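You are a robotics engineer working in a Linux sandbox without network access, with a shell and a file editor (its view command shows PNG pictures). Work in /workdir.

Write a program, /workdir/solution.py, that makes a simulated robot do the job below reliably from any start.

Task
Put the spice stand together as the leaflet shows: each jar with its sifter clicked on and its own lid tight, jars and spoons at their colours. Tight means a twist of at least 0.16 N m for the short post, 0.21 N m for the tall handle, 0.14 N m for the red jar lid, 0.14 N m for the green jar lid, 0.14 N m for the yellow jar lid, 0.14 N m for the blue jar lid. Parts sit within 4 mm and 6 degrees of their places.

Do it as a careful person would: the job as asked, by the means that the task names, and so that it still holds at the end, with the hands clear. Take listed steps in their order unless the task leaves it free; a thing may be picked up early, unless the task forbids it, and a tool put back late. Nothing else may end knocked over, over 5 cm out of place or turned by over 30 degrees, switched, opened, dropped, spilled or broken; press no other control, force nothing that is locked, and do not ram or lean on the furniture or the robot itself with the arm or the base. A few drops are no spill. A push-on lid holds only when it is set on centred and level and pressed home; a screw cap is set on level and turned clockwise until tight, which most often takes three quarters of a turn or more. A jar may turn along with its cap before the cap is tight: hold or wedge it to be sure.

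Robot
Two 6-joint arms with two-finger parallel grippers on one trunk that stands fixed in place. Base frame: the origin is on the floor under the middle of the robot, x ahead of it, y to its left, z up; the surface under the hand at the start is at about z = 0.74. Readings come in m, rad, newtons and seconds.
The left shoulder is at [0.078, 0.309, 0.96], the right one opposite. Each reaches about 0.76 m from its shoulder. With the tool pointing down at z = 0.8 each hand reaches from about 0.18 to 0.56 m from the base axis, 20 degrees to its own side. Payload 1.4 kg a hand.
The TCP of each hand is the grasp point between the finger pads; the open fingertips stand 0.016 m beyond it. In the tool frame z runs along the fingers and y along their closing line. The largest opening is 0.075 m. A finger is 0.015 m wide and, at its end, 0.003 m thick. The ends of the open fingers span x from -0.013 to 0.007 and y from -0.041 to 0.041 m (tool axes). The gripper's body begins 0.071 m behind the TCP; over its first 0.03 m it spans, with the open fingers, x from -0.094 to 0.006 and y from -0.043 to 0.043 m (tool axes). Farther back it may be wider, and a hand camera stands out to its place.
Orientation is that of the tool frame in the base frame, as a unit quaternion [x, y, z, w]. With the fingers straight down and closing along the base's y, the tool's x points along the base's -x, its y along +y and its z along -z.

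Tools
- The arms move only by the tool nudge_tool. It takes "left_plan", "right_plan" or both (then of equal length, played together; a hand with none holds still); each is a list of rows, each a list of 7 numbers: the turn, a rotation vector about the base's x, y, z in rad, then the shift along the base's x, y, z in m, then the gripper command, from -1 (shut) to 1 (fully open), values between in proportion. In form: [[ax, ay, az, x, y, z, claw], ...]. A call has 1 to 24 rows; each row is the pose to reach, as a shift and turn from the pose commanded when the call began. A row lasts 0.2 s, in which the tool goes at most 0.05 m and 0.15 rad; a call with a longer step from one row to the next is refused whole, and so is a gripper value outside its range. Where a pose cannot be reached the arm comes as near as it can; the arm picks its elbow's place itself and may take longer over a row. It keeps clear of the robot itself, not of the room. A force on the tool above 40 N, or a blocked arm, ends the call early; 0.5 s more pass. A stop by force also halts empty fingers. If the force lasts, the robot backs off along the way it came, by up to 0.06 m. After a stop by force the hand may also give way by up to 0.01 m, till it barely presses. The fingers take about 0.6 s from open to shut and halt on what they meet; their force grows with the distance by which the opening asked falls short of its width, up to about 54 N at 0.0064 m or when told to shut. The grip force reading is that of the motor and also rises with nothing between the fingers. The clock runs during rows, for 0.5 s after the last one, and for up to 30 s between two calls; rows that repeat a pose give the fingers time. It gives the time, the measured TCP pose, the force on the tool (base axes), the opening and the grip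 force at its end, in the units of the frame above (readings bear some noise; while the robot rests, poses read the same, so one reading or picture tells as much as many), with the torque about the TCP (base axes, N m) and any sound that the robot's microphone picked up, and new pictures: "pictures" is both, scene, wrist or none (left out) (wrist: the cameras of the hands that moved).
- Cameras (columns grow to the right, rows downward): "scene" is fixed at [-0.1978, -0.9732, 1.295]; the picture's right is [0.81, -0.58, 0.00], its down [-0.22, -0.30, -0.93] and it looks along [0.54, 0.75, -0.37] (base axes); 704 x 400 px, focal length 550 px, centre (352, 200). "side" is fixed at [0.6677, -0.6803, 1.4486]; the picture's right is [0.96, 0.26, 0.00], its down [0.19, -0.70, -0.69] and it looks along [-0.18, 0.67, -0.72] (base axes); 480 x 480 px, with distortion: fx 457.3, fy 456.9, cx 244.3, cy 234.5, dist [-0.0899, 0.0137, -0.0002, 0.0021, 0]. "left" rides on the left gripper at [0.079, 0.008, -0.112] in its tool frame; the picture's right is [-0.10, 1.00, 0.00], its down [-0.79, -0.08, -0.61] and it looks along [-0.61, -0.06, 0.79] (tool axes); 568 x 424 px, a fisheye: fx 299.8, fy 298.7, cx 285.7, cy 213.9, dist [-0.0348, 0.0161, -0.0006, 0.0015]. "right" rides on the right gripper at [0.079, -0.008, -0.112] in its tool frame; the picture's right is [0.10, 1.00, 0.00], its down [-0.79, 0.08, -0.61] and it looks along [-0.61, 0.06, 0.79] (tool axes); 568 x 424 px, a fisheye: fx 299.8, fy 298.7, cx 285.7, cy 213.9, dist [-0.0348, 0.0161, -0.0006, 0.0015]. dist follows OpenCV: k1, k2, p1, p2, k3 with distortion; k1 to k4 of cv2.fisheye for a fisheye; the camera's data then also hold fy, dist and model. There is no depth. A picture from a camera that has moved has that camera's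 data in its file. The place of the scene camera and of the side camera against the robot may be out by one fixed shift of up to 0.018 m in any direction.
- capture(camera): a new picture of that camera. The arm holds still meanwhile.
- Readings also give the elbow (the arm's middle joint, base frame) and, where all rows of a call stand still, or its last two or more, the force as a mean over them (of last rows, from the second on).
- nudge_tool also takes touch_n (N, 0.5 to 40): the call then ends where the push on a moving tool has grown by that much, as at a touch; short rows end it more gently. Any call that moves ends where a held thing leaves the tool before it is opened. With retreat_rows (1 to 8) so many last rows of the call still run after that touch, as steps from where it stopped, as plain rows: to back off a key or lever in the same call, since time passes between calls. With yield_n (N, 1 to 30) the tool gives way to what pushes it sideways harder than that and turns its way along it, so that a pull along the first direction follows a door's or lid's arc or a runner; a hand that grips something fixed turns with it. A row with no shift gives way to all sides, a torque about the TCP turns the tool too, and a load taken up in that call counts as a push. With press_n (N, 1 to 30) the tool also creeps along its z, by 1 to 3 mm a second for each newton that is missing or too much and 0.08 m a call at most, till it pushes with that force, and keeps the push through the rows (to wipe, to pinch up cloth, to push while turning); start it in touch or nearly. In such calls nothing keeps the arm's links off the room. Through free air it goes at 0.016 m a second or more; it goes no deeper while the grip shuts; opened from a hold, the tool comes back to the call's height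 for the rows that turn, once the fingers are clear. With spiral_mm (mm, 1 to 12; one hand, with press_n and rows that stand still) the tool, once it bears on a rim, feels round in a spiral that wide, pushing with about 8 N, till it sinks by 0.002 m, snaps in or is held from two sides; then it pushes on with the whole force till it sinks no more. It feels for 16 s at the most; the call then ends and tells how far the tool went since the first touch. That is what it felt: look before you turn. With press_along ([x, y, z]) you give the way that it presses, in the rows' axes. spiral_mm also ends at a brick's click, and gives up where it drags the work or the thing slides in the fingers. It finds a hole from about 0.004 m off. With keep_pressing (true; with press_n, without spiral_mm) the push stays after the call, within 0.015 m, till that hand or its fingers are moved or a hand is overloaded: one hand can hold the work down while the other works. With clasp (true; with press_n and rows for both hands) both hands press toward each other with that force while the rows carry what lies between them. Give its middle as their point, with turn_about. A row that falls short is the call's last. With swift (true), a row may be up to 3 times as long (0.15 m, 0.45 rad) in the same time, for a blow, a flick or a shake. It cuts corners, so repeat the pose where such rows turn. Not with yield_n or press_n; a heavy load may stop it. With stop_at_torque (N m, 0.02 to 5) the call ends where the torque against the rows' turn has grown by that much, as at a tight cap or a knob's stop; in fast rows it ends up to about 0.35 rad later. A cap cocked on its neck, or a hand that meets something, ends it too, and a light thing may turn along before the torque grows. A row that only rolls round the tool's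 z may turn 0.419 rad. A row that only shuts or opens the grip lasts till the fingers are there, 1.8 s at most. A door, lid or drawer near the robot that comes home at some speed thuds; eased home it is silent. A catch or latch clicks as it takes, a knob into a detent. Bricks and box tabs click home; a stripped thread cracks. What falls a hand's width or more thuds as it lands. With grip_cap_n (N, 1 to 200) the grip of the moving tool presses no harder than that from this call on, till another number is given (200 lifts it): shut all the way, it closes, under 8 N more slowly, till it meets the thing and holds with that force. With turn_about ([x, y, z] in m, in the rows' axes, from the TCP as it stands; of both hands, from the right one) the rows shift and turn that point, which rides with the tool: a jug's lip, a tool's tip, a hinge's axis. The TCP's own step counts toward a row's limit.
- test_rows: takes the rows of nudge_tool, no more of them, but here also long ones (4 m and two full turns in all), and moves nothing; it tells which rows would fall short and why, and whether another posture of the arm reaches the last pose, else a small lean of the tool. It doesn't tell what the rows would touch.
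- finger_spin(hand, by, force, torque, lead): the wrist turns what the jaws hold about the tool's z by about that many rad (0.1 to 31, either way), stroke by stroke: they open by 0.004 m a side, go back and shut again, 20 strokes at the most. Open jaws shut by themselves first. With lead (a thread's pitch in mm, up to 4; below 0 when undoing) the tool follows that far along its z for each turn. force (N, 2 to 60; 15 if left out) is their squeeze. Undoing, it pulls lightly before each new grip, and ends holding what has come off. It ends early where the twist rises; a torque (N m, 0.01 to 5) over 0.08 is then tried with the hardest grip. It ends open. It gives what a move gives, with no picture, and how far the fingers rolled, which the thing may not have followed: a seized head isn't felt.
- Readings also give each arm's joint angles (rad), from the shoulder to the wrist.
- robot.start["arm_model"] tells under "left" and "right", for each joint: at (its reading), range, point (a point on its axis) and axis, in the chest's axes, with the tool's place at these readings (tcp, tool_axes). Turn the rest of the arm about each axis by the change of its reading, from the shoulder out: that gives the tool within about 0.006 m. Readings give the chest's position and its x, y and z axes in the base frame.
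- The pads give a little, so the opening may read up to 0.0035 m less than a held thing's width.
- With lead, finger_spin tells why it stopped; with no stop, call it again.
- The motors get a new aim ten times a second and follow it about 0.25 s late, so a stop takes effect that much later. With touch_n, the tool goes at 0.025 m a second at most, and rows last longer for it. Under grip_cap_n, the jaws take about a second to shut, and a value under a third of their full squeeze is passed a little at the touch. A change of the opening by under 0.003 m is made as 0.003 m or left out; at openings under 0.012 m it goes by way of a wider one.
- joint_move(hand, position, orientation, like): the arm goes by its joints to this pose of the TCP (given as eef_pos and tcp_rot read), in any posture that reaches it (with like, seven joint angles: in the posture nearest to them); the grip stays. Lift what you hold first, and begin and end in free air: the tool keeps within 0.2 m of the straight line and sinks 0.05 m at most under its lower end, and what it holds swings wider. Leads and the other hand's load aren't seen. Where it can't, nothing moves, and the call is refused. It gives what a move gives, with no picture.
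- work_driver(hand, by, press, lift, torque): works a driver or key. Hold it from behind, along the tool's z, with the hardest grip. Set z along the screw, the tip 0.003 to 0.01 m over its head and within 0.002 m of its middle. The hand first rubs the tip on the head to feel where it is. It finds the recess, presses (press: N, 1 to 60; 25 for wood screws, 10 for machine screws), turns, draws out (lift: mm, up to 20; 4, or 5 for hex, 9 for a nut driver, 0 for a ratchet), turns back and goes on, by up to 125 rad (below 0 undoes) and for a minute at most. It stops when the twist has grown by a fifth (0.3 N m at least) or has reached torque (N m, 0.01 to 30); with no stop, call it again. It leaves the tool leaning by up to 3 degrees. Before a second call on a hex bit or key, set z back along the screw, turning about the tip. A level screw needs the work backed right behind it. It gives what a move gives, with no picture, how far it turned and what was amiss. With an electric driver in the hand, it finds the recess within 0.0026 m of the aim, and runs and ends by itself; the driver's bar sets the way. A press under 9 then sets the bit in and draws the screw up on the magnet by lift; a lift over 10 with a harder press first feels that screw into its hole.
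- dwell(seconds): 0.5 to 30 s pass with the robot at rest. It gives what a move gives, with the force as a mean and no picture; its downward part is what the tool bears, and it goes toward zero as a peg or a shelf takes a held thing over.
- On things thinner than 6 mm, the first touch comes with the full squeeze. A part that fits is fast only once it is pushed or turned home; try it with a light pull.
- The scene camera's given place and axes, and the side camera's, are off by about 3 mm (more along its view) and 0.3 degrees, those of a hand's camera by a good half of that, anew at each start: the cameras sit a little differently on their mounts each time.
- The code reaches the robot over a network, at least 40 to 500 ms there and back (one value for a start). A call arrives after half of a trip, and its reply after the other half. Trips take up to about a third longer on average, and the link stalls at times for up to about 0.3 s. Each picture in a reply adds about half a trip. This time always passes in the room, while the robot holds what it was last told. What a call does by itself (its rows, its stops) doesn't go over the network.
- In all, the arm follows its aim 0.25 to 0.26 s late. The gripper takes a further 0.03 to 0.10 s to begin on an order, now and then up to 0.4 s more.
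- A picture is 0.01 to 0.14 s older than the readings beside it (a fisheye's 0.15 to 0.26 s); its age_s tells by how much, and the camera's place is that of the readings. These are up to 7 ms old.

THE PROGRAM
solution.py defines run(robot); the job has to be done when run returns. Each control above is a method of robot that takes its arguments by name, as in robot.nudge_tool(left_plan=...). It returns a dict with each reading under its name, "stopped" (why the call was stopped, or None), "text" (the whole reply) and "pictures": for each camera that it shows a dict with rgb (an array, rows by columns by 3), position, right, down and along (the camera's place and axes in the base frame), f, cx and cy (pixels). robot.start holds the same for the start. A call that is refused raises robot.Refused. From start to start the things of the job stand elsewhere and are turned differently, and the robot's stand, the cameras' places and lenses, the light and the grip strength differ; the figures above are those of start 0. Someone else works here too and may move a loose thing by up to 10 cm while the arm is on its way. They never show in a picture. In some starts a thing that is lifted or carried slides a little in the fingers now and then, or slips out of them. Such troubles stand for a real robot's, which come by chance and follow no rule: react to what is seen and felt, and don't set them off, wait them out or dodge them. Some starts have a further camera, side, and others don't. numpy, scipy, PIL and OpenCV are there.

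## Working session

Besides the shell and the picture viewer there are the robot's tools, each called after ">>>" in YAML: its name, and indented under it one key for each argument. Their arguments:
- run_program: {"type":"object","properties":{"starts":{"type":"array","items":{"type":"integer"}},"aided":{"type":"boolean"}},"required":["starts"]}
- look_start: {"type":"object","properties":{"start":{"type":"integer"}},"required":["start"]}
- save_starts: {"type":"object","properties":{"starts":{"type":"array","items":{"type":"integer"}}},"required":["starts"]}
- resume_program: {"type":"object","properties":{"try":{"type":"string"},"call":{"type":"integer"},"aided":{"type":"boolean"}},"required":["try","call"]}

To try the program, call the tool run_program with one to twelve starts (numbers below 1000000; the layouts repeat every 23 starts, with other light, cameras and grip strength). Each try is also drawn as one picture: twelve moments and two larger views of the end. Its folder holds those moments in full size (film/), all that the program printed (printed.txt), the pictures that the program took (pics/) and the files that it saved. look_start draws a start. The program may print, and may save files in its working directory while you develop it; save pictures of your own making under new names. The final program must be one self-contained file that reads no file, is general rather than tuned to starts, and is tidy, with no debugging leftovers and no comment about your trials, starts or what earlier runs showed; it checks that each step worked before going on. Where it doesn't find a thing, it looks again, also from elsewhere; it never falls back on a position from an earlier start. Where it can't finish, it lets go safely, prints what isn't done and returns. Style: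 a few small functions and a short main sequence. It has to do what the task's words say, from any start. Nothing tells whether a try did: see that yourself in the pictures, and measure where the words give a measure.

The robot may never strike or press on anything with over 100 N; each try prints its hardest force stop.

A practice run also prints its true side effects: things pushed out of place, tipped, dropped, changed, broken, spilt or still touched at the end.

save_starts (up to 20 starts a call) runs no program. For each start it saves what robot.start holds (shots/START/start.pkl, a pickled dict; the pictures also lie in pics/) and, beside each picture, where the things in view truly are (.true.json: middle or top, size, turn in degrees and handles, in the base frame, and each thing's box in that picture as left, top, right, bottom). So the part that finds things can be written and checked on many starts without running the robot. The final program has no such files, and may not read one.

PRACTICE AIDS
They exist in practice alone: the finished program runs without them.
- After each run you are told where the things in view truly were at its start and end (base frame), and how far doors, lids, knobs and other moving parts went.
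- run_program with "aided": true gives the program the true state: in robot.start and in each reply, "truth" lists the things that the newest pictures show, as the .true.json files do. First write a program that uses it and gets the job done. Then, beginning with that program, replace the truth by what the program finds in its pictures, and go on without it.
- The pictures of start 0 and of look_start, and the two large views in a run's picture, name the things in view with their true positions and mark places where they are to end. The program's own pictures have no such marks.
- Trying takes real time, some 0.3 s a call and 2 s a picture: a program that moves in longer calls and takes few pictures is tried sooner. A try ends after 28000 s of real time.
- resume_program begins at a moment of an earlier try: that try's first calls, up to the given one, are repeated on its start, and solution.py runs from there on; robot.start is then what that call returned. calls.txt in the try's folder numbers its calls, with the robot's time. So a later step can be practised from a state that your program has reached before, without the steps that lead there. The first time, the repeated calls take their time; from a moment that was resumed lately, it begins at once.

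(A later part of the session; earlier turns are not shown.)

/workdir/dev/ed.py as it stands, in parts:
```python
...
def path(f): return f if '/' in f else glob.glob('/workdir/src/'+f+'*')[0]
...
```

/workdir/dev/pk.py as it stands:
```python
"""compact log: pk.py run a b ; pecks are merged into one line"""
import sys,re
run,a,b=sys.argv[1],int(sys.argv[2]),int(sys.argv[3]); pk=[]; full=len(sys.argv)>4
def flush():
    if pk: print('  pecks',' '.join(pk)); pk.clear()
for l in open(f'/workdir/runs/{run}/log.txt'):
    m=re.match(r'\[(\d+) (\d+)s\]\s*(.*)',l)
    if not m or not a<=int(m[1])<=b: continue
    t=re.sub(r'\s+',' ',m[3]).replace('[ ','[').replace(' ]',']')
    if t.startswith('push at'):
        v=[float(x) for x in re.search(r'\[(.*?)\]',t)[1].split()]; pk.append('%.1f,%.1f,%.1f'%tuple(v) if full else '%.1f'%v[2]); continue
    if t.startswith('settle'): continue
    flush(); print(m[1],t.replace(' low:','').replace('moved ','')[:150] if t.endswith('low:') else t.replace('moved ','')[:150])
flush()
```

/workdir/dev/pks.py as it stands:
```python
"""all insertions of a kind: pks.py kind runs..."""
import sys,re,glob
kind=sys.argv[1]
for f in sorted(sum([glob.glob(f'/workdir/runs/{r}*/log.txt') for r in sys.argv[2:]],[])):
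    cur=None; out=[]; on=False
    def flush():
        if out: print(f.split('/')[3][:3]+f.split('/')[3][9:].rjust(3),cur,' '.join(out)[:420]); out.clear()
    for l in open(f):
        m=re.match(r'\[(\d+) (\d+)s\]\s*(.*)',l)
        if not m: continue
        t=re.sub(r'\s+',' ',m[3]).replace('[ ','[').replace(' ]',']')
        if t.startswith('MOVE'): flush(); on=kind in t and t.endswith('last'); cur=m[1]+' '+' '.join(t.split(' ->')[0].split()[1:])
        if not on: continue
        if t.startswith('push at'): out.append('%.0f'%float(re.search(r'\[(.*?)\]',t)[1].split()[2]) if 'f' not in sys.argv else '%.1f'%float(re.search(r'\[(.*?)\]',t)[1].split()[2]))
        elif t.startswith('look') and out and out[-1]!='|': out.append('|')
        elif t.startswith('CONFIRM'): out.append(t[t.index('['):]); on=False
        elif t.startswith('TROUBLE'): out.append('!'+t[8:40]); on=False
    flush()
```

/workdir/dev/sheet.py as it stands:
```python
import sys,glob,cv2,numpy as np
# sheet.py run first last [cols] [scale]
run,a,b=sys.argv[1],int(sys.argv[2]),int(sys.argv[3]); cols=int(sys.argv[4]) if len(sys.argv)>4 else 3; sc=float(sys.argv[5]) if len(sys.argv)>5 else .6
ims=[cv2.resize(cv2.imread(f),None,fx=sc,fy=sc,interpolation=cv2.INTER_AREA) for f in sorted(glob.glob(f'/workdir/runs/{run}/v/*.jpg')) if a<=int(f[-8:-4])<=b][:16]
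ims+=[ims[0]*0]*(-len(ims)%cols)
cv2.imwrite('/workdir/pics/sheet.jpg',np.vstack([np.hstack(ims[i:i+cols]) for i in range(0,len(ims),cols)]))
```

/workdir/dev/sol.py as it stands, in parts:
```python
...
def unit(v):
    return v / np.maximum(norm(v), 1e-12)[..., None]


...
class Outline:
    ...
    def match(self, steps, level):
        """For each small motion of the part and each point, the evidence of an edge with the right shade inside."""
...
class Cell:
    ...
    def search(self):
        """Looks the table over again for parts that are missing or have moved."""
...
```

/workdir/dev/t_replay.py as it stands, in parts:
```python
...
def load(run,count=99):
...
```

View /workdir/pics/sheet.jpg

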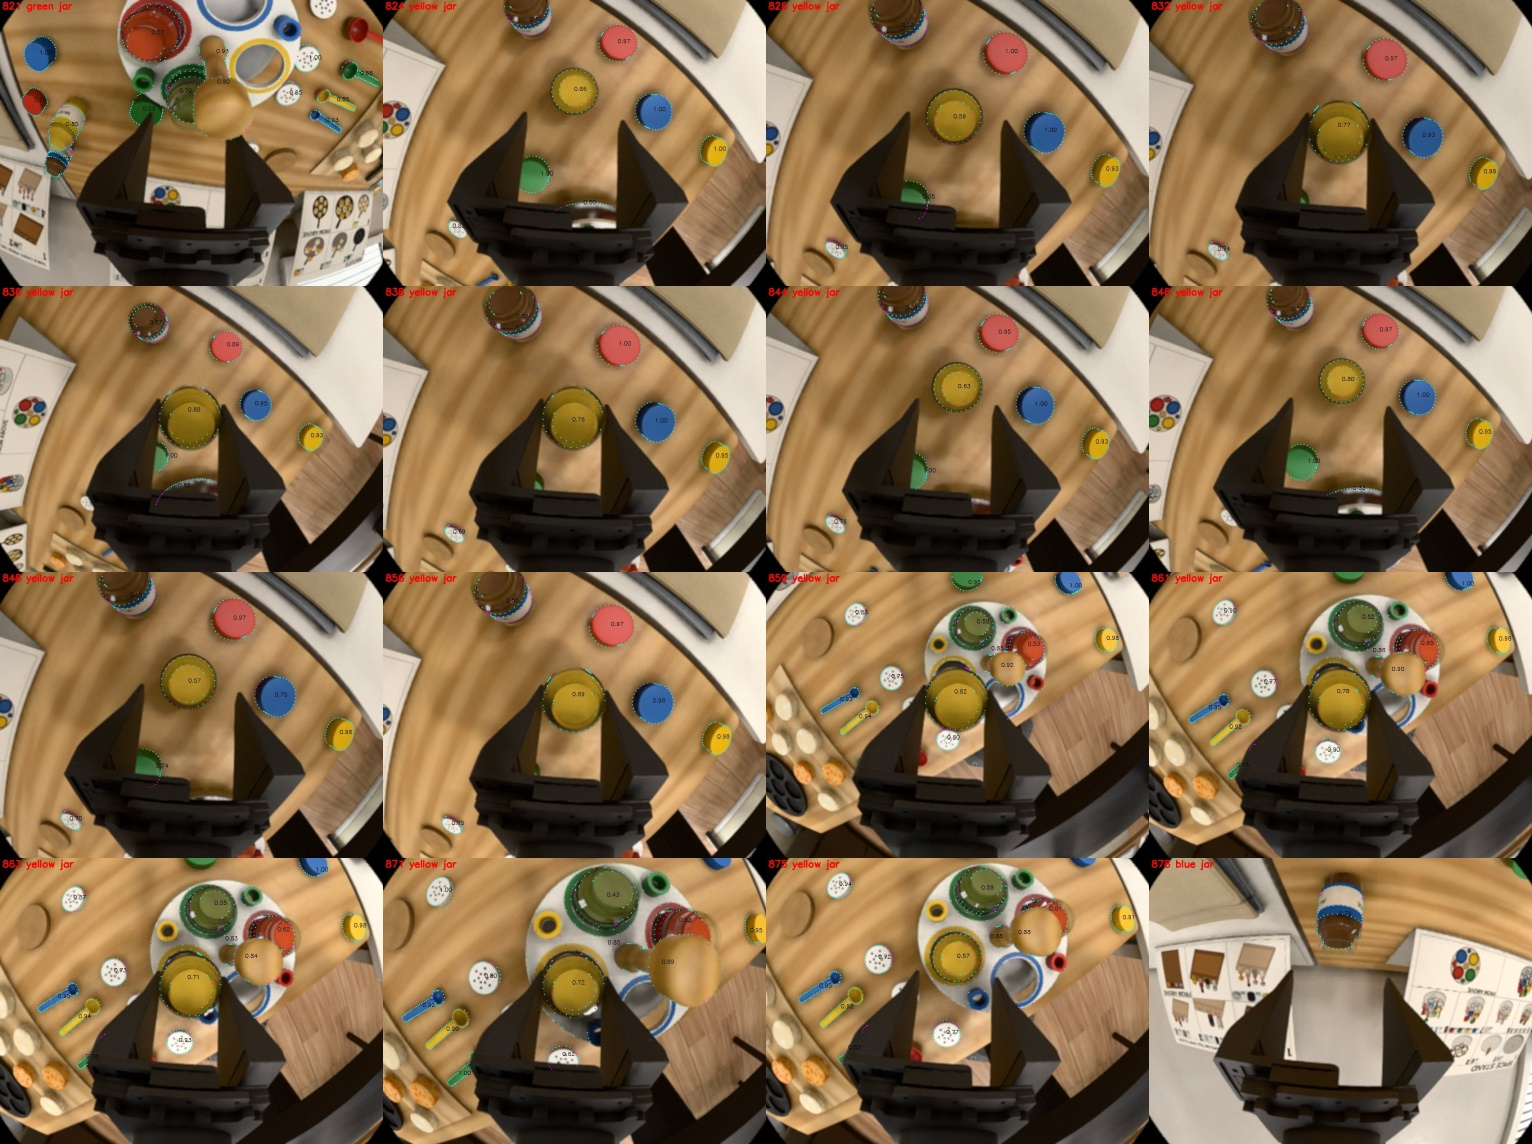

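```bash
cd /workdir && grep -H "left the tool\|thud\|crash\|crack" runs/0{29,33,34,36}*/log.txt | cut -c1-170; python3 dev/pk.py 036_start10 457 545 | cut -c1-170; tail -3 runs/036_start0/calls.txt | cut -c1-300; grep -n "^ *88[5-8]" runs/036_start0/calls.txt | cut -c1-200
```

```text
runs/034_start16/log.txt:[1258 2479s]   robot:  heard: thud
runs/036_start0/log.txt:[887 1760s]   robot: stopped in row 8 (right hand): the held thing left the tool; the commanded pose is now the measured one
runs/036_start10/log.txt:[474 936s]   robot: stopped in row 6 (left hand): the held thing left the tool; the commanded pose is now the measured one
457 look post 0.93 [0.1 -0.3 -0.3] 0.1deg
457 CONFIRM post [0.3 0.6 0.1] tilt 0.4 
457 DONE post
457 MOUNT plate real 954 cpu 43 pics 154 moves 733 MB 223
457 MOVE l plate h16 t-36 p36 i0 -> up [0.49, -0.05] last
460 look plate 0.93 [-0.1 0.1 -0.] 0.0deg
462 look plate 0.86 [-0.1 0.1 -0.] 0.0deg
464 look plate 0.83 [-0.1 0.1 0.] 0.0deg
471 grip 19.6 F 41
473 look plate 0.81 [-0.1 -1.2 -0.2] 0.7deg
474 robot: stopped in row 6 (left hand): the held thing left the tool; the commanded pose is now the measured one
475 TROUBLE the left arm was stopped
478 SEARCH
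512 find plate 0.49 [0.654, 0.178] up 16
512 find sifter 0.83 [0.564, 0.098] up 16
512 lost: []
512 MOUNT plate real 1062 cpu 53 pics 189 moves 797 MB 223
512 MOVE l plate h16 t-24 p20 i3 -> up [0.49, -0.05] last
515 look plate 0.91 [0.7 0.1 -1.7] 1.2deg
517 look plate 0.91 [0.1 -0.1 -0.3] 0.0deg
519 look plate 0.92 [0. -0. -0.1] 0.1deg
525 grip 19.6 F 41
527 look plate 0.89 [-0.3 0.9 -0.2] 0.2deg
529 look plate 0.85 [-0.6 0.4 -1.2] 0.5deg
531 look plate 0.85 [0.2 0.5 -0.3] 0.1deg
533 look plate 0.86 [-0.4 -0.3 -0.4] 0.1deg
  pecks 16.2 11.2 2.0 0.7 0.8
541 look plate 0.87 [0.4 0.5 0.] 0.1deg
545 look plate 0.87 [-0.2 0.1 0.8] 0.5deg
545 CONFIRM plate [-0.2 -0.1 0.8] tilt 0.5 
545 DONE plate
545 MOUNT handle real 1138 cpu 60 pics 207 moves 848 MB 223
545 MOVE l yellow jar h64 t-24 p24 i0 -> up [0.38, 0.04] 
1144 2291.4 s nudge_tool
1145 2294.9 s nudge_tool
1146 2295.9 s nudge_tool
885:885 1755.0 s nudge_tool
886:886 1755.9 s nudge_tool
887:887 1760.0 s nudge_tool
888:888 1761.0 s joint_movegrep: runs/029*/log.txt: No such file or directory
```

```bash
cd /workdir && python3 dev/pk.py 036_start8 725 770 f | cut -c1-250; python3 dev/sheet.py 036_start8 733 768 4 0.45
```

```text
726 grip 36.0 F 24
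728 look sifter 1.00 [-0.5 -0.4 0.9] 0.3deg
730 look sifter 0.95 [0.2 -0.2 0.2] 0.4deg
732 look sifter 1.00 [0.1 0.8 -0.5] 0.2deg
  pecks 1.8,-0.2,6.4 -1.6,-0.3,1.9 0.4,0.1,1.4
738 look sifter 0.95 [0.3 -0.4 -0.3] 0.4deg
742 look sifter 0.97 [-0.4 0.3 -0.8] 0.2deg
742 CONFIRM sifter [-0.2 -0.1 0.6] tilt 0.2 
742 STROKE sifter left span 0 tilt 20 cost 22.4
743 grip 0.0 F 0
745 look sifter 0.93 [0. 0. 0.] 0.1deg
751 push [-0. -0. -3.] off [-4.1 1.7 -3.] rot [0.4 0.9 0.4] F [4.3, -2.7, 1.5] Mz -0.03 axis -0.04
752 push [-0. -0. -14.] off [-4.9 2.9 -6.1] rot [0.8 1.3 0.4] F [-4.3, 3.9, 10.6] Mz -0.03 axis -0.02
753 push [-0. -0. -22.] off [-7.9 4.8 -7.1] rot [1.2 2. 0.3] F [-4.2, 3.6, 14.6] Mz 0.03 axis 0.04
754 push [-0. -0. -28.] off [-9.2 5.3 -10.] rot [1.3 2.4 0.3] F [3.1, -2.3, 22.8] Mz -0.04 axis -0.05
755 push [-0. -0. -33.] off [-10.8 5.7 -14.] rot [1.5 3.1 0.2] F [-0.1, -0.5, 25.7] Mz 0.00 axis 0.00
756 push [-0. -0. -37.] off [-12.1 5.6 -16.5] rot [1.4 3.6 0.2] F [-1.5, 1.2, 27.0] Mz -0.05 axis -0.05
759 TROUBLE the sifter does not click
761 MOUNT sifter real 1673 cpu 71 pics 263 moves 1318 MB 216
761 MOVE r sifter h5 t-20 p21 i1 -> up [0.45, -0.02] last
764 look sifter -1.00 [-0.1 -0.1 0.] 0.0deg
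766 look sifter -1.00 [-0.1 -0. 0.] 0.0deg
766 TROUBLE the sifter is not where it was
768 MOUNT sifter real 1685 cpu 72 pics 266 moves 1327 MB 216
768 SEARCH
```

View /workdir/pics/sheet.jpg

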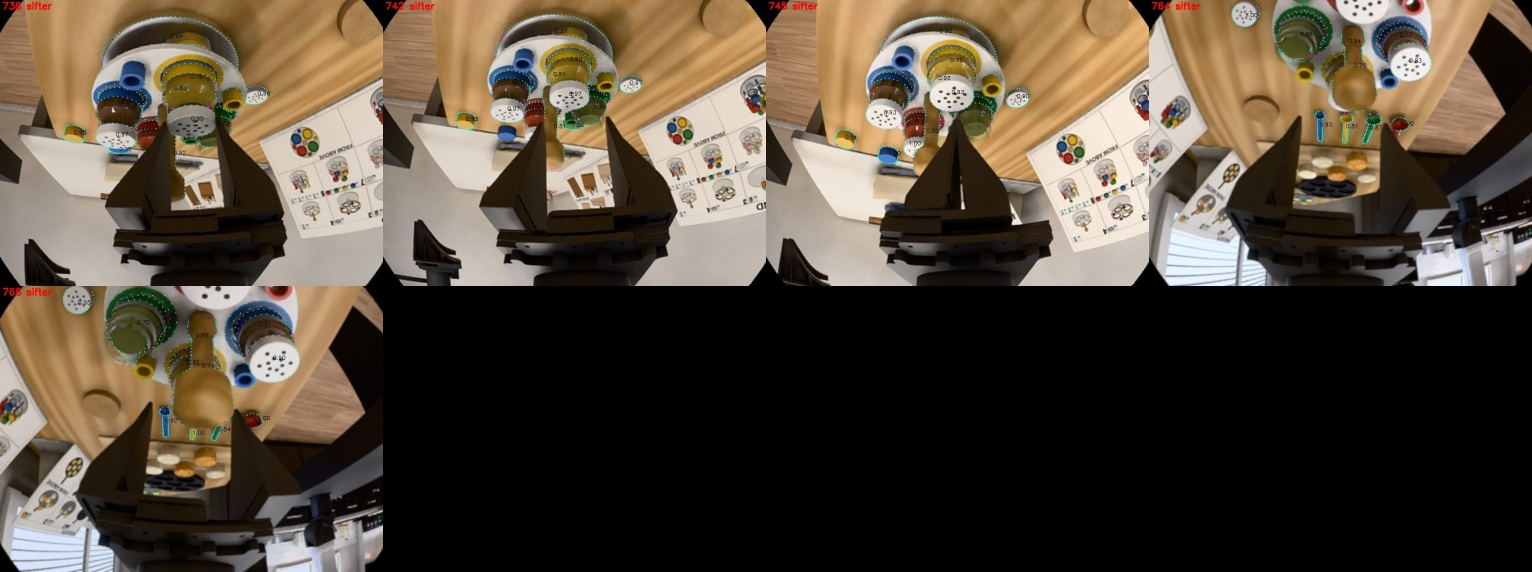

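```bash
cd /workdir && python3 - <<'E'
import re,glob
for f in sorted(glob.glob('runs/03[46]*/log.txt')):
    on=False
    for l in open(f):
        t=re.sub(r'\s+',' ',l).replace('[ ','[').replace(' ]',']')
        if 'STROKE sifter' in t: on=True; out=[f[5:16],t.split('sifter')[1].replace('span 0 ','')]; last=''
        elif on and 'push [' in t:
            m=re.search(r'push \[.* (\S+)\] off (\[.*?\]).*F \[.*, (.*?)\]',t); out.append(m[3]); last=m[1]+' '+m[2]
        elif on and 'robot:' in t: out.append(t.split('robot:')[1][:30])
        elif on and ('DONE' in t or 'TROUBLE' in t): on=False; print(*out,last)
E
```

```text
034_start16  left tilt 0 cost 21.8  3.9 9.4 15.9  heard: snap  22.8 -28. [-3.1 3.1 -7.4]
034_start16  left tilt 0 cost 21.7  6.2 8.8  heard: snap  17.1 -22. [-1.8 3.5 -6.8]
034_start16  right tilt 10 cost 21.9  5.5 11.9 16.3  heard: snap  21.3 -28. [-4.5 1.9 -8.8]
034_start16  right tilt 10 cost 22.0  4.9 13.0  heard: snap  20.3 -22. [-2.2 -0.8 -5.1]
034_start17  right tilt 0 cost 21.8  6.2 10.5  heard: snap  16.4 -22. [-3.6 -3. -5.7]
034_start17  right tilt 0 cost 21.8  5.6  heard: snap  12.7 -14. [-2.5 -2.8 -4.1]
034_start17  right tilt 10 cost 22.0  3.5 11.2 17.7  heard: snap  25.3 -28. [-2.5 -3.8 -7.8]
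034_start17  right tilt 0 cost 21.9  4.8 12.7  heard: snap  18.0 -22. [-4. -4. -5.]
036_start10  right tilt 10 cost 22.1  5.7 11.5  heard: snap  17.3 -22. [-2.1 0.1 -6.7]
036_start10  right tilt 10 cost 22.0  3.5 10.7  heard: snap  20.0 -22. [-2.9 -0.3 -7.5]
036_start10  right tilt 20 cost 22.5  5.3 13.2  heard: snap  18.4 -22. [-3.3 -0.9 -7.3]
036_start10  left tilt 20 cost 22.7  4.7 11.3 18.2  heard: snap  24.5 -28. [-8.1 5.2 -10.8]
036_start3/  right tilt 10 cost 22.0  5.1 13.8  heard: snap  17.3 -22. [-2.3 -1.4 -5.4]
036_start3/  left tilt 20 cost 22.4  6.5 10.4 19.0  heard: snap  23.4 -28. [-6.6 5.8 -9.6]
036_start3/  right tilt 0 cost 21.8  5.2 14.8  heard: snap  19.0 -22. [-2.8 -1.6 -4.8]
036_start3/  right tilt 10 cost 21.9  3.5 11.5 17.5  heard: snap  23.4 -28. [-4.8 -3.1 -8.2]
036_start8/  right tilt 10 cost 21.9  4.9 13.8  heard: snap  17.8 -22. [-2.1 -2.3 -5.9]
036_start8/  right tilt 10 cost 22.0  5.3 9.6  heard: snap  18.1 -22. [-1.3 -1.2 -5.1]
036_start8/  left tilt 20 cost 22.4  1.5 10.6 14.6 22.8 25.7 27.0 -37. [-12.1 5.6 -16.5]
```

```bash
cd /workdir && python3 dev/pks.py lid 034 036 | cut -c1-330; python3 dev/pks.py spoon 036| cut -c1-330; python3 dev/pks.py jar 036| cut -c1-300;  python3 dev/pks.py sifter 036| cut -c1-200
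```

```text
034 16 732 r blue lid h12 tilt-0 pitch1 incl0 20 20 14 8 8 8 8 8 8 8 8 8 8 8 8 | [-0.4 0.1 6.1] tilt 0.5
034 16 890 r green lid h12 tilt-10 pitch9 incl0 13 7 6 | [-0.5 2. 8.2] tilt 0.9
034 16 917 r green lid h12 tilt-10 pitch10 incl0 14 9 6 6 | [-0.9 1.8 7.7] tilt 0.3
034 16 1022 r red lid h12 tilt-0 pitch1 incl0 14 7 7 | [0.2 -0. 6.4] tilt 0.3
034 16 1124 r yellow lid h12 tilt20 pitch20 incl0 !the right arm was stopped
034 16 1134 r yellow lid h12 tilt20 pitch20 incl0 !the right arm was stopped
034 16 1144 r yellow lid h12 tilt20 pitch20 incl0 !the right arm was stopped
034 16 1153 r yellow lid h12 tilt10 pitch11 incl0 20 19 19 20 20 18 19 18 19 20 19 19 19 19 20 19 | 19 19 20 19 20 18 19 18 19 19 19 20 20 20 20 19 | 19 18 18 18 18 18 18 19 18 19 18 19 19 19 18 18 | 19 18 18 17 12 8 8 8 7 | !the yellow lid does not enter it
034 16 1268 r yellow lid h12 tilt10 pitch10 incl0 11 2 2 | [1. 0.6 5.1] tilt 0.7
034 16 1335 r yellow lid h12 tilt-40 pitch39 incl0 !the yellow lid is not where it w
034 16 1414 l yellow lid h12 tilt-30 pitch30 incl0 !the left hand does not get where
034 17 786 r yellow lid h12 tilt-0 pitch0 incl0 14 7 7 | [-0.3 -0.1 6.3] tilt 0.6
034 17 928 r blue lid h12 tilt-0 pitch1 incl0 19 19 15 9 7 7 | [-0.3 -0.3 5.7] tilt 0.4
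036 10 1211 r yellow lid h12 t-30 p30 i0 18 18 17 17 18 17 18 17 18 18 18 18 18 17 18 17 18 | 12 7 6 | [0.5 0.3 6.5] tilt 0.6 
036 10 1401 r blue lid h12 t-20 p20 i0 19 19 18 19 20 19 19 19 19 19 18 19 19 18 20 19 | 20 20 19 19 19 19 20 19 19 19 19 20 20 19 20 19 | 20 20 19 20 20 19 20 19 20 20 19 20 19 19 20 19 | 18 19 19 19 19 18 19 19 19 19 18 19 18 18 19 18 | 20 20 19 19 19 19 20 19 19 20 19 20 20 19 20 19 | 19 20 19 20 20 13 9 8 | [-0.3 0. 5.5] til
036 10 1618 r red lid h12 t-10 p9 i0 20 20 20 21 20 20 21 20 21 20 20 21 21 20 21 20 | 21 21 21 21 21 21 22 21 21 22 21 22 21 21 21 20 | 22 22 21 22 21 21 22 21 21 22 21 21 21 21 21 21 | 21 22 21 22 21 21 21 21 21 21 21 22 22 21 21 20 | 21 22 21 22 21 21 21 21 21 21 15 10 9 | [0. -0.3 6.4] tilt 0.7 
036 10 1821 r green lid h12 t-30 p29 i0 18 11 7 6 | [0.3 -0.3 6.6] tilt 0.4 
036  3 811 r yellow lid h12 t-20 p20 i0 20 21 21 20 20 20 20 20 19 20 20 20 20 19 20 19 | 19 20 20 20 20 19 20 20 19 20 13 8 8 | [-0.1 0. 6.5] tilt 0.4 
036  3 963 r blue lid h12 t-10 p10 i0 19 19 18 18 18 18 12 7 7 | [-0.7 0.7 7.3] tilt 0.1 
036  3 1114 r red lid h12 t-20 p19 i0 20 20 19 19 19 19 19 19 19 19 14 8 7 | [0.1 -0.1 6.5] tilt 0.7 
036  3 1216 r green lid h12 t-48 p48 i0 19 19 19 19 19 19 19 19 19 19 19 19 19 19 19 19 | 19 18 19 19 18 18 19 13 8 7 | [-0.1 0. 6.3] tilt 0.9 
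036 10 2034 l yellow spoon h58 t-76 p13 i0 61 61 60 60 59 59 59 60 57 56 61 58 54 47 36 26 15 14 | [-0.9 -0.1 -1.6] tilt 1.1 
036 10 2078 r green spoon h58 t48 p41 i15 62 62 60 56 48 35 22 12 12 | [1.8 0.7 0.9] tilt 2.1 
036 10 2116 r red spoon h58 t48 p37 i0 60 58 51 40 29 17 13 14 | [0.6 -2.4 2.6] tilt 3.1 
036 10 2148 l blue spoon h58 t69 p21 i1 62 62 63 63 62 62 63 62 63 62 62 63 62 62 63 62 | 63 63 62 63 63 62 63 62 63 62 62 63 63 63 63 62 62 | 63 63 63 63 63 63 64 63 63 63 63 64 63 64 64 63 | 63 63 63 63 63 63 63 63 63 63 63 64 63 63 64 63 | 62 62 62 62 62 62 62 62 62 62 62 62 62 61 62 62 | 64 63 63 64 63 63 64 64 64 63 63 64 6
036 10 2307 l blue spoon h58 t-69 p21 i0 62 62 60 53 44 31 17 11 11 | [1. 0.5 -0.1] tilt 0.9 
036  3 1358 r red spoon h58 t48 p45 i30 60 56 48 36 24 13 14 | [0.3 -7.6 1.2] tilt 6.5 BAD
036  0 766 r red jar h64 t-0 p0 i0 41 33 21 4 -1 -1 | [-1. -0.2 -2.2] tilt 2.1 
036  0 792 r green jar h64 t-12 p11 i0 42 33 25 12 0 -1 -1 | [-0.1 0.6 -0.8] tilt 0.8 
036  0 821 r yellow jar h64 t24 p24 i0 !no free way for the right arm
036  0 844 r yellow jar h64 t24 p24 i0 41 34 23 7 1 1 | [0.5 0.2 1.4] tilt 0.7 
036  0 875 r blue jar h64 t-45 p44 i0 !the right arm was stopped
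036 10 739 r red jar h64 t12 p12 i0 47 47 47 48 46 46 47 48 46 46 48 47 47 47 46 48 48 47 46 | 47 48 48 48 48 47 48 47 48 47 47 48 47 46 48 48 47 | 46 46 47 46 47 46 46 47 46 45 47 46 46 47 46 46 46 47 46 46 | 47 47 47 48 48 48 48 47 48 47 47 48 47 46 48 48 47 | 48 48 47 48 47 48 48 46 48 47 47 48 4
036 10 934 r red jar h64 t-24 p24 i0 41 34 22 7 3 3 3 3 | [0.2 -0.7 -1.] tilt 0.5 
036 10 967 l yellow jar h64 t-45 p44 i0 40 30 17 0 -0 | [-0.9 -0.3 -0.9] tilt 0.2 
036 10 997 r green jar h64 t24 p24 i1 42 26 10 -1 -2 | [0.2 0.1 1.4] tilt 0.9 
036 10 1027 r blue jar h64 t-35 p34 i0 43 36 26 10 -1 -0 | [-0.4 -1.2 -1.] tilt 1.1 
036  3 479 r red jar h64 t-0 p0 i0 !something has been moved
036  3 517 r red jar h64 t-0 p0 i0 47 47 47 47 47 47 46 47 46 46 46 46 47 46 46 47 46 | 44 36 26 11 -1 -1 | [-0.1 -1.7 -0.4] tilt 1.7 
036  3 569 r green jar h64 t-12 p12 i0 42 34 23 6 -1 -1 | [0. 0.2 -1.1] tilt 1.0 
036  3 595 r yellow jar h86 t-35 p35 i0 39 32 21 5 1 1 | [0.1 -0.3 -0.1] tilt 0.3 
036  3 622 r blue jar h64 t-55 p54 i0 42 34 20 3 -0 -0 | [0. -1.6 -0.7] tilt 0.7 
036  8 522 r red jar h64 t12 p12 i0 44 38 26 10 -1 -1 | [1.6 -0.1 0.5] tilt 1.9 
036  8 556 r green jar h64 t-12 p12 i0 44 39 27 10 -1 -0 | [-0. -0. -0.6] tilt 0.7 
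036  8 584 r yellow jar h64 t-12 p12 i0 43 37 28 14 -0 -1 | [-0.6 -0.2 -0.9] tilt 1.5 
036  8 612 r blue jar h64 t-45 p44 i1 40 33 21 6 -0 -0 | [-0.9 -1.6 -1.4] tilt 1.3 
036 10 1058 l sifter h5 t-20 p20 i0 1 1 | [-0.2 0. 0.5] tilt 0.5 
036 10 1095 r sifter h5 t-20 p20 i0 1 0 | [0.1 -0.1 0.5] tilt 0.4 
036 10 1129 l sifter h5 t-40 p40 i0 0 0 | [0.2 -0.3 0.8] tilt 0.4 
036 10 1163 l sifter h5 t-30 p30 i0 0 0 | [-0.1 0.2 0.9] tilt 0.3 
036  3 657 l sifter h5 t-10 p10 i0 1 1 | [-0.2 0.1 0.4] tilt 0.4 
036  3 693 l sifter h5 t-30 p30 i0 1 0 | [-0.1 0. 1.1] tilt 0.2 
036  3 730 r sifter h5 t-20 p20 i0 7 7 6 6 5 2 1 | [-0. -0.2 1.2] tilt 0.5 
036  3 769 l sifter h5 t-30 p30 i0 1 1 | [0.4 0.1 1.4] tilt 0.4 
036  8 643 r sifter h5 t-10 p10 i0 1 0 | [0.1 0. 0.7] tilt 0.5 
036  8 676 r sifter h5 t-10 p10 i0 6 1 1 | [-0.3 -0.1 -0.1] tilt 0.6 
036  8 712 l sifter h5 t-30 p30 i0 6 2 1 | [-0.2 -0.1 0.6] tilt 0.2 
036  8 761 r sifter h5 t-20 p21 i1 !the sifter is not where it was
```

```bash
cd /workdir && python3 dev/pk.py 036_start10 1618 1770 f | cut -c1-330; python3 dev/sheet.py 036_start10 1620 1660 3 0.62
```

```text
1618 look blue lid 0.90 [0.9 1.2 0.3] 0.1deg
1618 CONFIRM blue lid [-0.2 -0.2 0.3] tilt 1.5 
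1618 DONE blue lid
1618 MOUNT red lid real 3966 cpu 110 pics 477 moves 3356 MB 223
1618 MOVE r red lid h12 t-10 p9 i0 -> up [0.46, -0.09] last
1621 look red lid 1.00 [-0. -0. 0.] 0.0deg
1623 look red lid 1.00 [-0. 0. 0.] 0.0deg
1625 look red lid 0.98 [-0. -0. 0.] 0.0deg
1632 grip 44.8 F 32
1634 look red lid 0.92 [-1.7 -0.5 -0.2] 2.9deg
1637 look red lid 0.72 [0.2 0.6 0.8] 0.6deg
1639 look red lid 0.80 [-0.7 -0.3 0.4] 1.5deg
  pecks -0.3,-0.2,20.3 -0.6,1.4,20.4 -1.0,1.3,20.3 -0.6,0.7,20.9 -0.8,-0.2,20.4 -0.6,-0.9,20.2 -0.6,0.7,20.6 -0.5,0.4,20.5 0.4,-0.1,20.7 -0.1,-0.3,20.4 0.4,-1.3,20.2 0.0,1.1,21.0 -0.1,-0.6,20.7 0.6,-0.9,20.1 0.4,1.6,20.7 0.5,1.5,20.3
1659 look red lid 0.89 [0.3 -0.7 1.] 0.8deg
1662 look red lid 0.75 [-0.8 0. -0.6] 0.7deg
  pecks -0.5,0.3,21.0 -0.7,-0.4,20.9 -0.2,-1.5,20.8 0.0,0.8,21.1 -0.6,-0.0,21.1 -0.4,-1.5,20.8 -0.4,1.8,21.5 -0.1,-0.7,21.0 0.6,0.5,21.2 -0.2,2.0,21.5 0.7,0.3,20.9 0.6,1.3,21.5 0.3,-0.8,21.1 0.6,-1.6,20.7 -0.1,0.4,21.2 0.1,-2.1,20.5
1681 look red lid 0.86 [0.4 -0.3 0.7] 0.2deg
1684 look red lid 0.81 [-0.5 0.2 -0.5] 0.1deg
  pecks -0.3,0.4,21.6 -0.6,0.7,21.6 -1.0,-0.9,21.4 -0.5,0.9,21.5 -0.7,-0.7,21.1 -0.4,-2.6,20.6 -0.4,2.8,21.5 -0.1,0.0,20.8 1.5,-0.5,21.1 0.2,1.8,21.6 0.7,0.8,20.9 0.6,1.0,21.4 -0.4,-1.1,20.7 0.7,-2.7,20.6 -0.2,4.1,21.4 0.3,-2.2,20.6
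1702 look red lid 0.83 [0.4 -0.2 0.8] 0.4deg
1705 look red lid 0.76 [-0.5 0.2 -0.3] 0.2deg
  pecks -0.3,-0.9,21.1 -0.4,0.6,21.7 -0.2,-0.0,21.2 -0.3,0.4,21.5 -0.4,0.0,21.3 -0.3,-0.5,21.2 -0.3,1.9,21.3 -0.3,0.4,20.8 0.1,-0.8,21.1 -0.6,0.0,20.9 -0.2,-0.1,20.6 0.6,2.0,21.5 0.3,1.5,21.5 0.4,0.3,20.9 -0.3,0.0,20.9 0.2,-2.1,20.5
1723 look red lid 0.86 [0.4 -0.3 0.4] 0.5deg
1726 look red lid 0.78 [-0.1 0.3 -0.4] 0.0deg
  pecks -1.2,0.5,20.8 -0.5,0.1,21.7 -0.5,-0.5,21.3 -0.2,0.6,21.5 -0.7,-0.1,21.3 0.2,-0.4,21.2 -0.3,-0.0,21.3 -0.2,-0.9,20.9 1.2,1.2,21.1 0.3,2.1,21.4 0.8,-2.6,15.0 0.8,-3.0,9.8 0.6,-3.3,8.6
1741 look red lid 0.73 [0.1 -0.1 0.4] 0.2deg
1745 look red lid 0.83 [-0.1 -0. 0.9] 0.9deg
1745 CONFIRM red lid [0. -0.3 6.4] tilt 0.7 
1745 STROKE red lid right span 75 tilt 40 cost 7.1
1747 look red lid 0.95 [0.1 -0.1 0.1] 0.4deg
1749 look red lid 0.88 [0. 0. 0.1] 0.3deg
1752 grip 44.8 F 53
1753 push [-0. -0. -28.] off [-4.3 -2.6 -7.7] rot [-0.9 1.1 -0.1] F [2.8, -0.7, 25.6] Mz 0.05 axis 0.06
1754 push [-0. -0. -28.] off [-8.4 -1.8 -13.9] rot [0.3 2.1 0.2] F [5.5, 2.2, 23.3] Mz 0.09 axis 0.09
1758 look red lid 0.71 [0.4 -0.4 0.] 0.1deg
1760 grip 45.1 F 53
1761 push [-0. -0. -28.] off [-4.2 -3.5 -8.2] rot [-1. 1.1 0.1] F [2.9, 0.7, 25.7] Mz 0.04 axis 0.06
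1762 push [-0. -0. -28.] off [-9.2 -2.1 -14.2] rot [0.2 2.5 0.4] F [5.3, 1.9, 23.6] Mz 0.09 axis 0.09
1766 look red lid 0.74 [-0.2 -0.6 0.1] 0.1deg
1770 grip 44.8 F 53
```

View /workdir/pics/sheet.jpg

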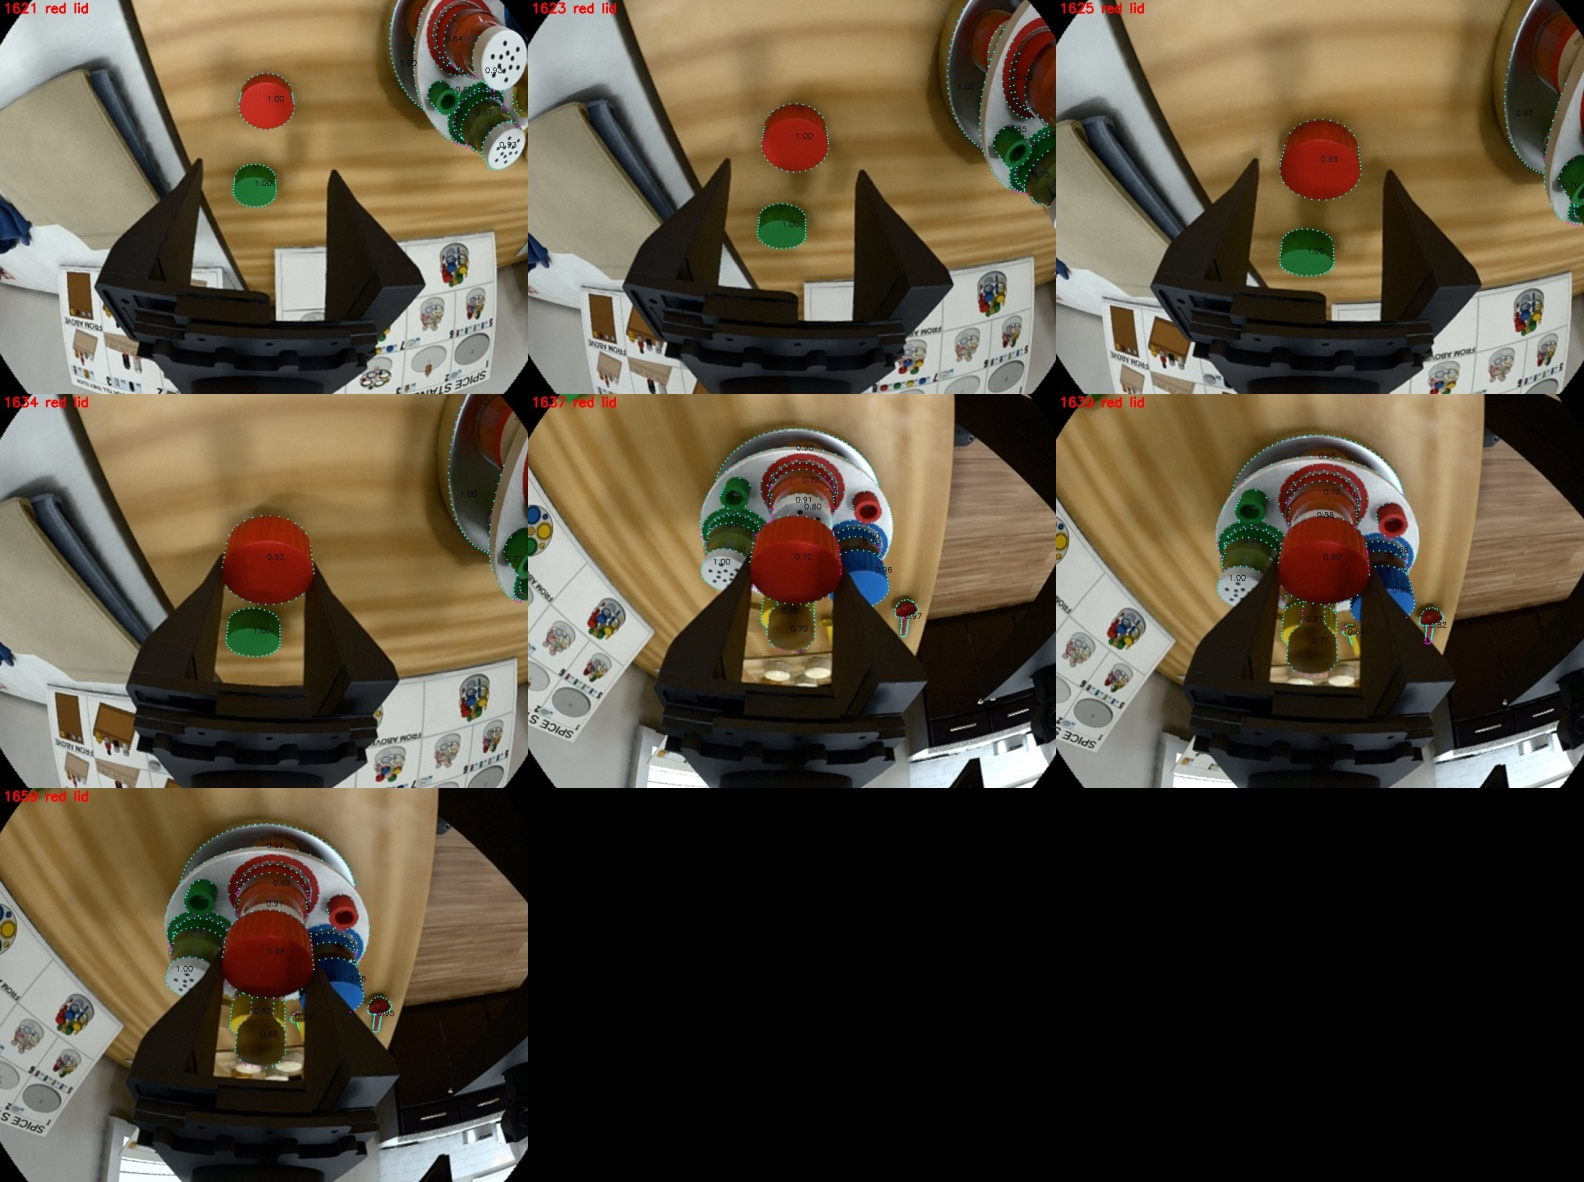

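```bash
cd /workdir && ls runs/036_start10/pics | head -4; cat runs/036_start10/pics/$(ls runs/036_start10/pics | grep json | tail -1) | head -c 700; echo; cat > /tmp/a.py <<'E'
import re,glob,json,os,numpy as np
np.set_printoptions(precision=1,suppress=True)
M={'post':(12,5),'handle':(12,5),'lid':(18.7,5.5),'jar':(48,0),'spoon':(62,15)}
import pickle,sys; sys.path[:0]=['/workdir/dev','/workdir']
import sol
for f in sorted(glob.glob('/workdir/runs/036*/log.txt')):
    d=os.path.dirname(f); pics=sorted(glob.glob(d+'/pics/*t.json')); nums=np.array([int(os.path.basename(p).split('_')[0]) for p in pics])
    pics=[p for _,p in sorted(zip(nums,pics))]; nums=np.sort(nums)
    cks=sorted(glob.glob(d+'/ck_*[0-9].pkl')); kind=None; P=[]
    for l in open(f):
        m=re.match(r'\[(\d+) (\d+)s\]\s*(.*)',l)
        if not m: continue
        n=int(m[1]); t=re.sub(r'\s+',' ',m[3]).replace('[ ','[').replace(' ]',']')
        if t.startswith('MOVE'):
            kind=next((k for k in M if k+' h' in t),None) if t.endswith('last') else None; name=' '.join(t.split(' ->')[0].split()[1:]); P=[]
            if kind: xy=np.array(eval(re.search(r'\[.*\]',t)[0]))
        elif kind and t.startswith('push at'): P.append([float(x) for x in re.search(r'\[(.*?)\]',t)[1].split()]+[n])
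        elif kind and t.startswith('look') and P:
            P=np.array(P); mouth,rest=M[kind]; k=np.flatnonzero(P[:,2]<mouth-2.5)
            if len(k) and k[0]>0 and kind in sys.argv:
                ck=[c for c in cks if int(c[-8:-4])<=n][-1]; sc=pickle.load(open(ck,'rb'))[0].scene
                part=[p for p in sc.all if p.name in name][0]; seat=part.place
                cam=json.load(open(pics[np.abs(nums-n).argmin()])); s=sol.unit(seat[:3,:3].T@(np.array(cam['position'])-seat[:3,3]-mouth/1e3*sol.Z)); h=sol.unit(s[:2]); dz=np.median(P[:k[0],2])-mouth
                e=P[k[0],:2]; print(d[-7:],name.ljust(36),'pecks %2d dz %.1f rest %+.1f'%(k[0],dz,P[-1,2]-rest),'sight %.0f'%np.degrees(np.arccos(s[2])),'pred %.1f'%(dz*np.hypot(*s[:2])/s[2]),'along %.1f across %.1f'%(e@h,e[0]*h[1]-e[1]*h[0]))
            P=[]
E
python3 /tmp/a.py lid post handle spoon
```

```text
000_left.json
000_left.png
000_right.json
000_right.png
{"position": [0.4008, -0.1997, 0.9926], "right": [-0.9922, -0.1197, 0.0345], "down": [-0.0956, 0.9089, 0.4059], "along": [-0.0799, 0.3994, -0.9133], "f": 299.8, "cx": 285.7, "cy": 213.9, "fy": 298.7, "dist": [-0.0348, 0.0161, -0.0006, 0.0015], "model": "fisheye", "age_s": 0.233}
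_start0 r post h30 t53 p37 i0                pecks 10 dz 0.6 rest +1.1 sight 68 pred 1.4 along -1.4 across 1.6
_start0 r post h30 t53 p37 i0                pecks  1 dz -0.2 rest +0.5 sight 78 pred -0.9 along -0.8 across 0.7
_start0 r handle h36 t-77 p45 i45            pecks 14 dz -1.8 rest -1.6 sight 49 pred -2.0 along -1.6 across 0.5
start10 r post h30 t42 p48 i0                pecks  2 dz 1.6 rest +2.0 sight 49 pred 1.8 along 0.8 across -1.1
start10 r post h30 t42 p48 i0                pecks  2 dz 1.4 rest +1.8 sight 79 pred 7.6 along -1.3 across -0.5
start10 r post h30 t42 p48 i0                pecks  3 dz 1.3 rest +1.6 sight 11 pred 0.2 along 0.3 across -0.4
start10 r post h30 t42 p48 i0                pecks  9 dz 2.9 rest +3.4 sight 9 pred 0.4 along 0.5 across -0.9
start10 r post h30 t42 p48 i0                pecks  4 dz 1.9 rest +1.9 sight 8 pred 0.3 along 0.0 across -0.9
start10 r post h21 t-30 p30 i0               pecks  4 dz -0.9 rest -0.7 sight 42 pred -0.9 along 0.4 across -0.8
start10 r blue lid h12 t-20 p20 i0           pecks  5 dz 0.9 rest +2.5 sight 50 pred 1.1 along 1.6 across -1.8
start10 r red lid h12 t-10 p9 i0             pecks 10 dz 2.6 rest +3.1 sight 42 pred 2.3 along 2.3 across 1.5
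start10 r green lid h12 t-30 p29 i0          pecks  1 dz -0.2 rest +0.9 sight 75 pred -0.8 along 0.0 across 0.9
start10 l yellow spoon h58 t-76 p13 i0       pecks  4 dz -1.6 rest -0.5 sight 51 pred -2.0 along 0.2 across 0.6
start10 r green spoon h58 t48 p41 i15        pecks  3 dz 0.0 rest -3.0 sight 39 pred 0.0 along 0.8 across -0.8
start10 r red spoon h58 t48 p37 i0           pecks  1 dz -2.0 rest -1.1 sight 99 pred 13.0 along 0.6 across -0.3
start10 l blue spoon h58 t-69 p21 i0         pecks  3 dz 0.0 rest -3.7 sight 25 pred 0.0 along 1.4 across -2.7
_start3 r post h30 t42 p48 i0                pecks  2 dz 0.4 rest +1.4 sight 32 pred 0.3 along 0.2 across 0.7
_start3 r yellow lid h12 t-20 p20 i0         pecks 10 dz 0.8 rest +2.4 sight 46 pred 0.8 along 3.5 across 1.8
_start3 r blue lid h12 t-10 p10 i0           pecks  6 dz -0.3 rest +1.2 sight 47 pred -0.4 along -0.3 across 0.3
_start3 r red lid h12 t-20 p19 i0            pecks 10 dz 0.4 rest +1.8 sight 30 pred 0.2 along -2.6 across 0.4
_start3 r green lid h12 t-48 p48 i0          pecks  7 dz 0.0 rest +1.7 sight 67 pred 0.0 along 2.0 across 1.7
_start3 r red spoon h58 t48 p45 i30          pecks  1 dz -1.8 rest -1.5 sight 17 pred -0.6 along 0.9 across 0.4
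_start5 l post h30 t53 p40 i15               pecks 11 dz 2.2 rest +1.8 sight 14 pred 0.5 along 1.7 across -0.6
_start5 l post h30 t53 p40 i15               pecks  4 dz 1.7 rest +1.7 sight 13 pred 0.4 along 1.3 across -1.1
_start5 l post h30 t53 p40 i15               pecks  7 dz 1.7 rest +1.9 sight 14 pred 0.4 along 1.9 across -0.7
_start5 l post h30 t53 p40 i15               pecks  1 dz 1.5 rest +1.9 sight 79 pred 7.6 along -1.2 across -0.5
_start5 l post h30 t53 p40 i15               pecks 11 dz 2.3 rest +1.8 sight 17 pred 0.7 along 2.6 across -1.4
_start5 l post h30 t53 p40 i15               pecks  1 dz 2.0 rest +2.2 sight 15 pred 0.5 along 0.4 across 0.9
_start5 l post h30 t53 p40 i15               pecks  1 dz 0.0 rest +1.5 sight 13 pred 0.0 along 1.9 across -0.1
_start5 l post h30 t53 p37 i0                pecks  2 dz 1.4 rest +1.5 sight 11 pred 0.3 along 1.4 across 0.3
_start5 l post h30 t53 p37 i0                pecks  3 dz 2.6 rest +3.0 sight 20 pred 0.9 along 1.0 across -0.3
_start5 l post h30 t53 p37 i0                pecks  4 dz 2.1 rest +1.9 sight 16 pred 0.6 along 1.6 across -0.7
_start5 l post h30 t53 p37 i0                pecks  6 dz 1.6 rest +1.9 sight 15 pred 0.4 along 0.9 across 0.0
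_start5 l post h30 t53 p37 i0                pecks  2 dz 0.9 rest +1.8 sight 15 pred 0.2 along 2.4 across -1.2
_start5 l post h30 t53 p37 i0                pecks  2 dz 0.8 rest +1.3 sight 15 pred 0.2 along 1.3 across -0.2
_start5 l post h30 t53 p37 i0                pecks 15 dz 2.0 rest +1.8 sight 32 pred 1.3 along -1.6 across 1.3
_start5 l post h30 t53 p37 i0                pecks  1 dz -1.4 rest +1.9 sight 19 pred -0.5 along -1.9 across 0.3
_start5 l post h30 t53 p37 i0                pecks  6 dz 1.4 rest +1.6 sight 19 pred 0.5 along 2.4 across -0.3
_start5 l post h30 t53 p37 i0                pecks 11 dz 2.3 rest +1.6 sight 12 pred 0.5 along 3.2 across -1.1
_start5 l post h30 t53 p37 i0                pecks  3 dz 1.7 rest +1.9 sight 15 pred 0.5 along 1.5 across -0.1
_start5 l post h30 t53 p37 i0                pecks  1 dz 1.5 rest +1.4 sight 13 pred 0.3 along 1.2 across -0.0
_start5 l post h30 t53 p37 i0                pecks  1 dz 1.9 rest +1.9 sight 14 pred 0.5 along 1.2 across -0.3
_start5 l post h30 t53 p37 i0                pecks  1 dz -2.4 rest +1.9 sight 28 pred -1.3 along -1.7 across 0.7
_start5 l post h30 t53 p37 i0                pecks  2 dz 0.7 rest +1.9 sight 17 pred 0.2 along 1.4 across -0.7
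_start5 l post h21 t42 p48 i0                pecks 10 dz 0.3 rest +0.4 sight 11 pred 0.1 along 1.3 across -0.6
_start5 l post h21 t42 p48 i0                pecks  7 dz 0.8 rest +1.5 sight 38 pred 0.6 along -2.1 across -0.5
_start5 l post h21 t42 p48 i0                pecks  1 dz 0.6 rest +1.3 sight 64 pred 1.3 along -0.7 across -0.5
_start5 l post h21 t42 p48 i0                pecks  1 dz 1.2 rest +1.5 sight 5 pred 0.1 along 1.5 across -0.2
_start5 l post h21 t42 p48 i0                pecks  5 dz 1.0 rest +1.2 sight 9 pred 0.2 along 0.8 across -0.4
_start6 l post h21 t42 p48 i0                pecks  2 dz 0.2 rest +0.6 sight 72 pred 0.8 along 0.1 across 0.4
_start6 r handle h84 t42 p47 i15             pecks 10 dz 0.7 rest -4.0 sight 73 pred 2.2 along 4.1 across -3.9
_start8 l post h51 t53 p46 i30               pecks  3 dz -0.1 rest +0.2 sight 79 pred -0.5 along 0.5 across -1.5
```

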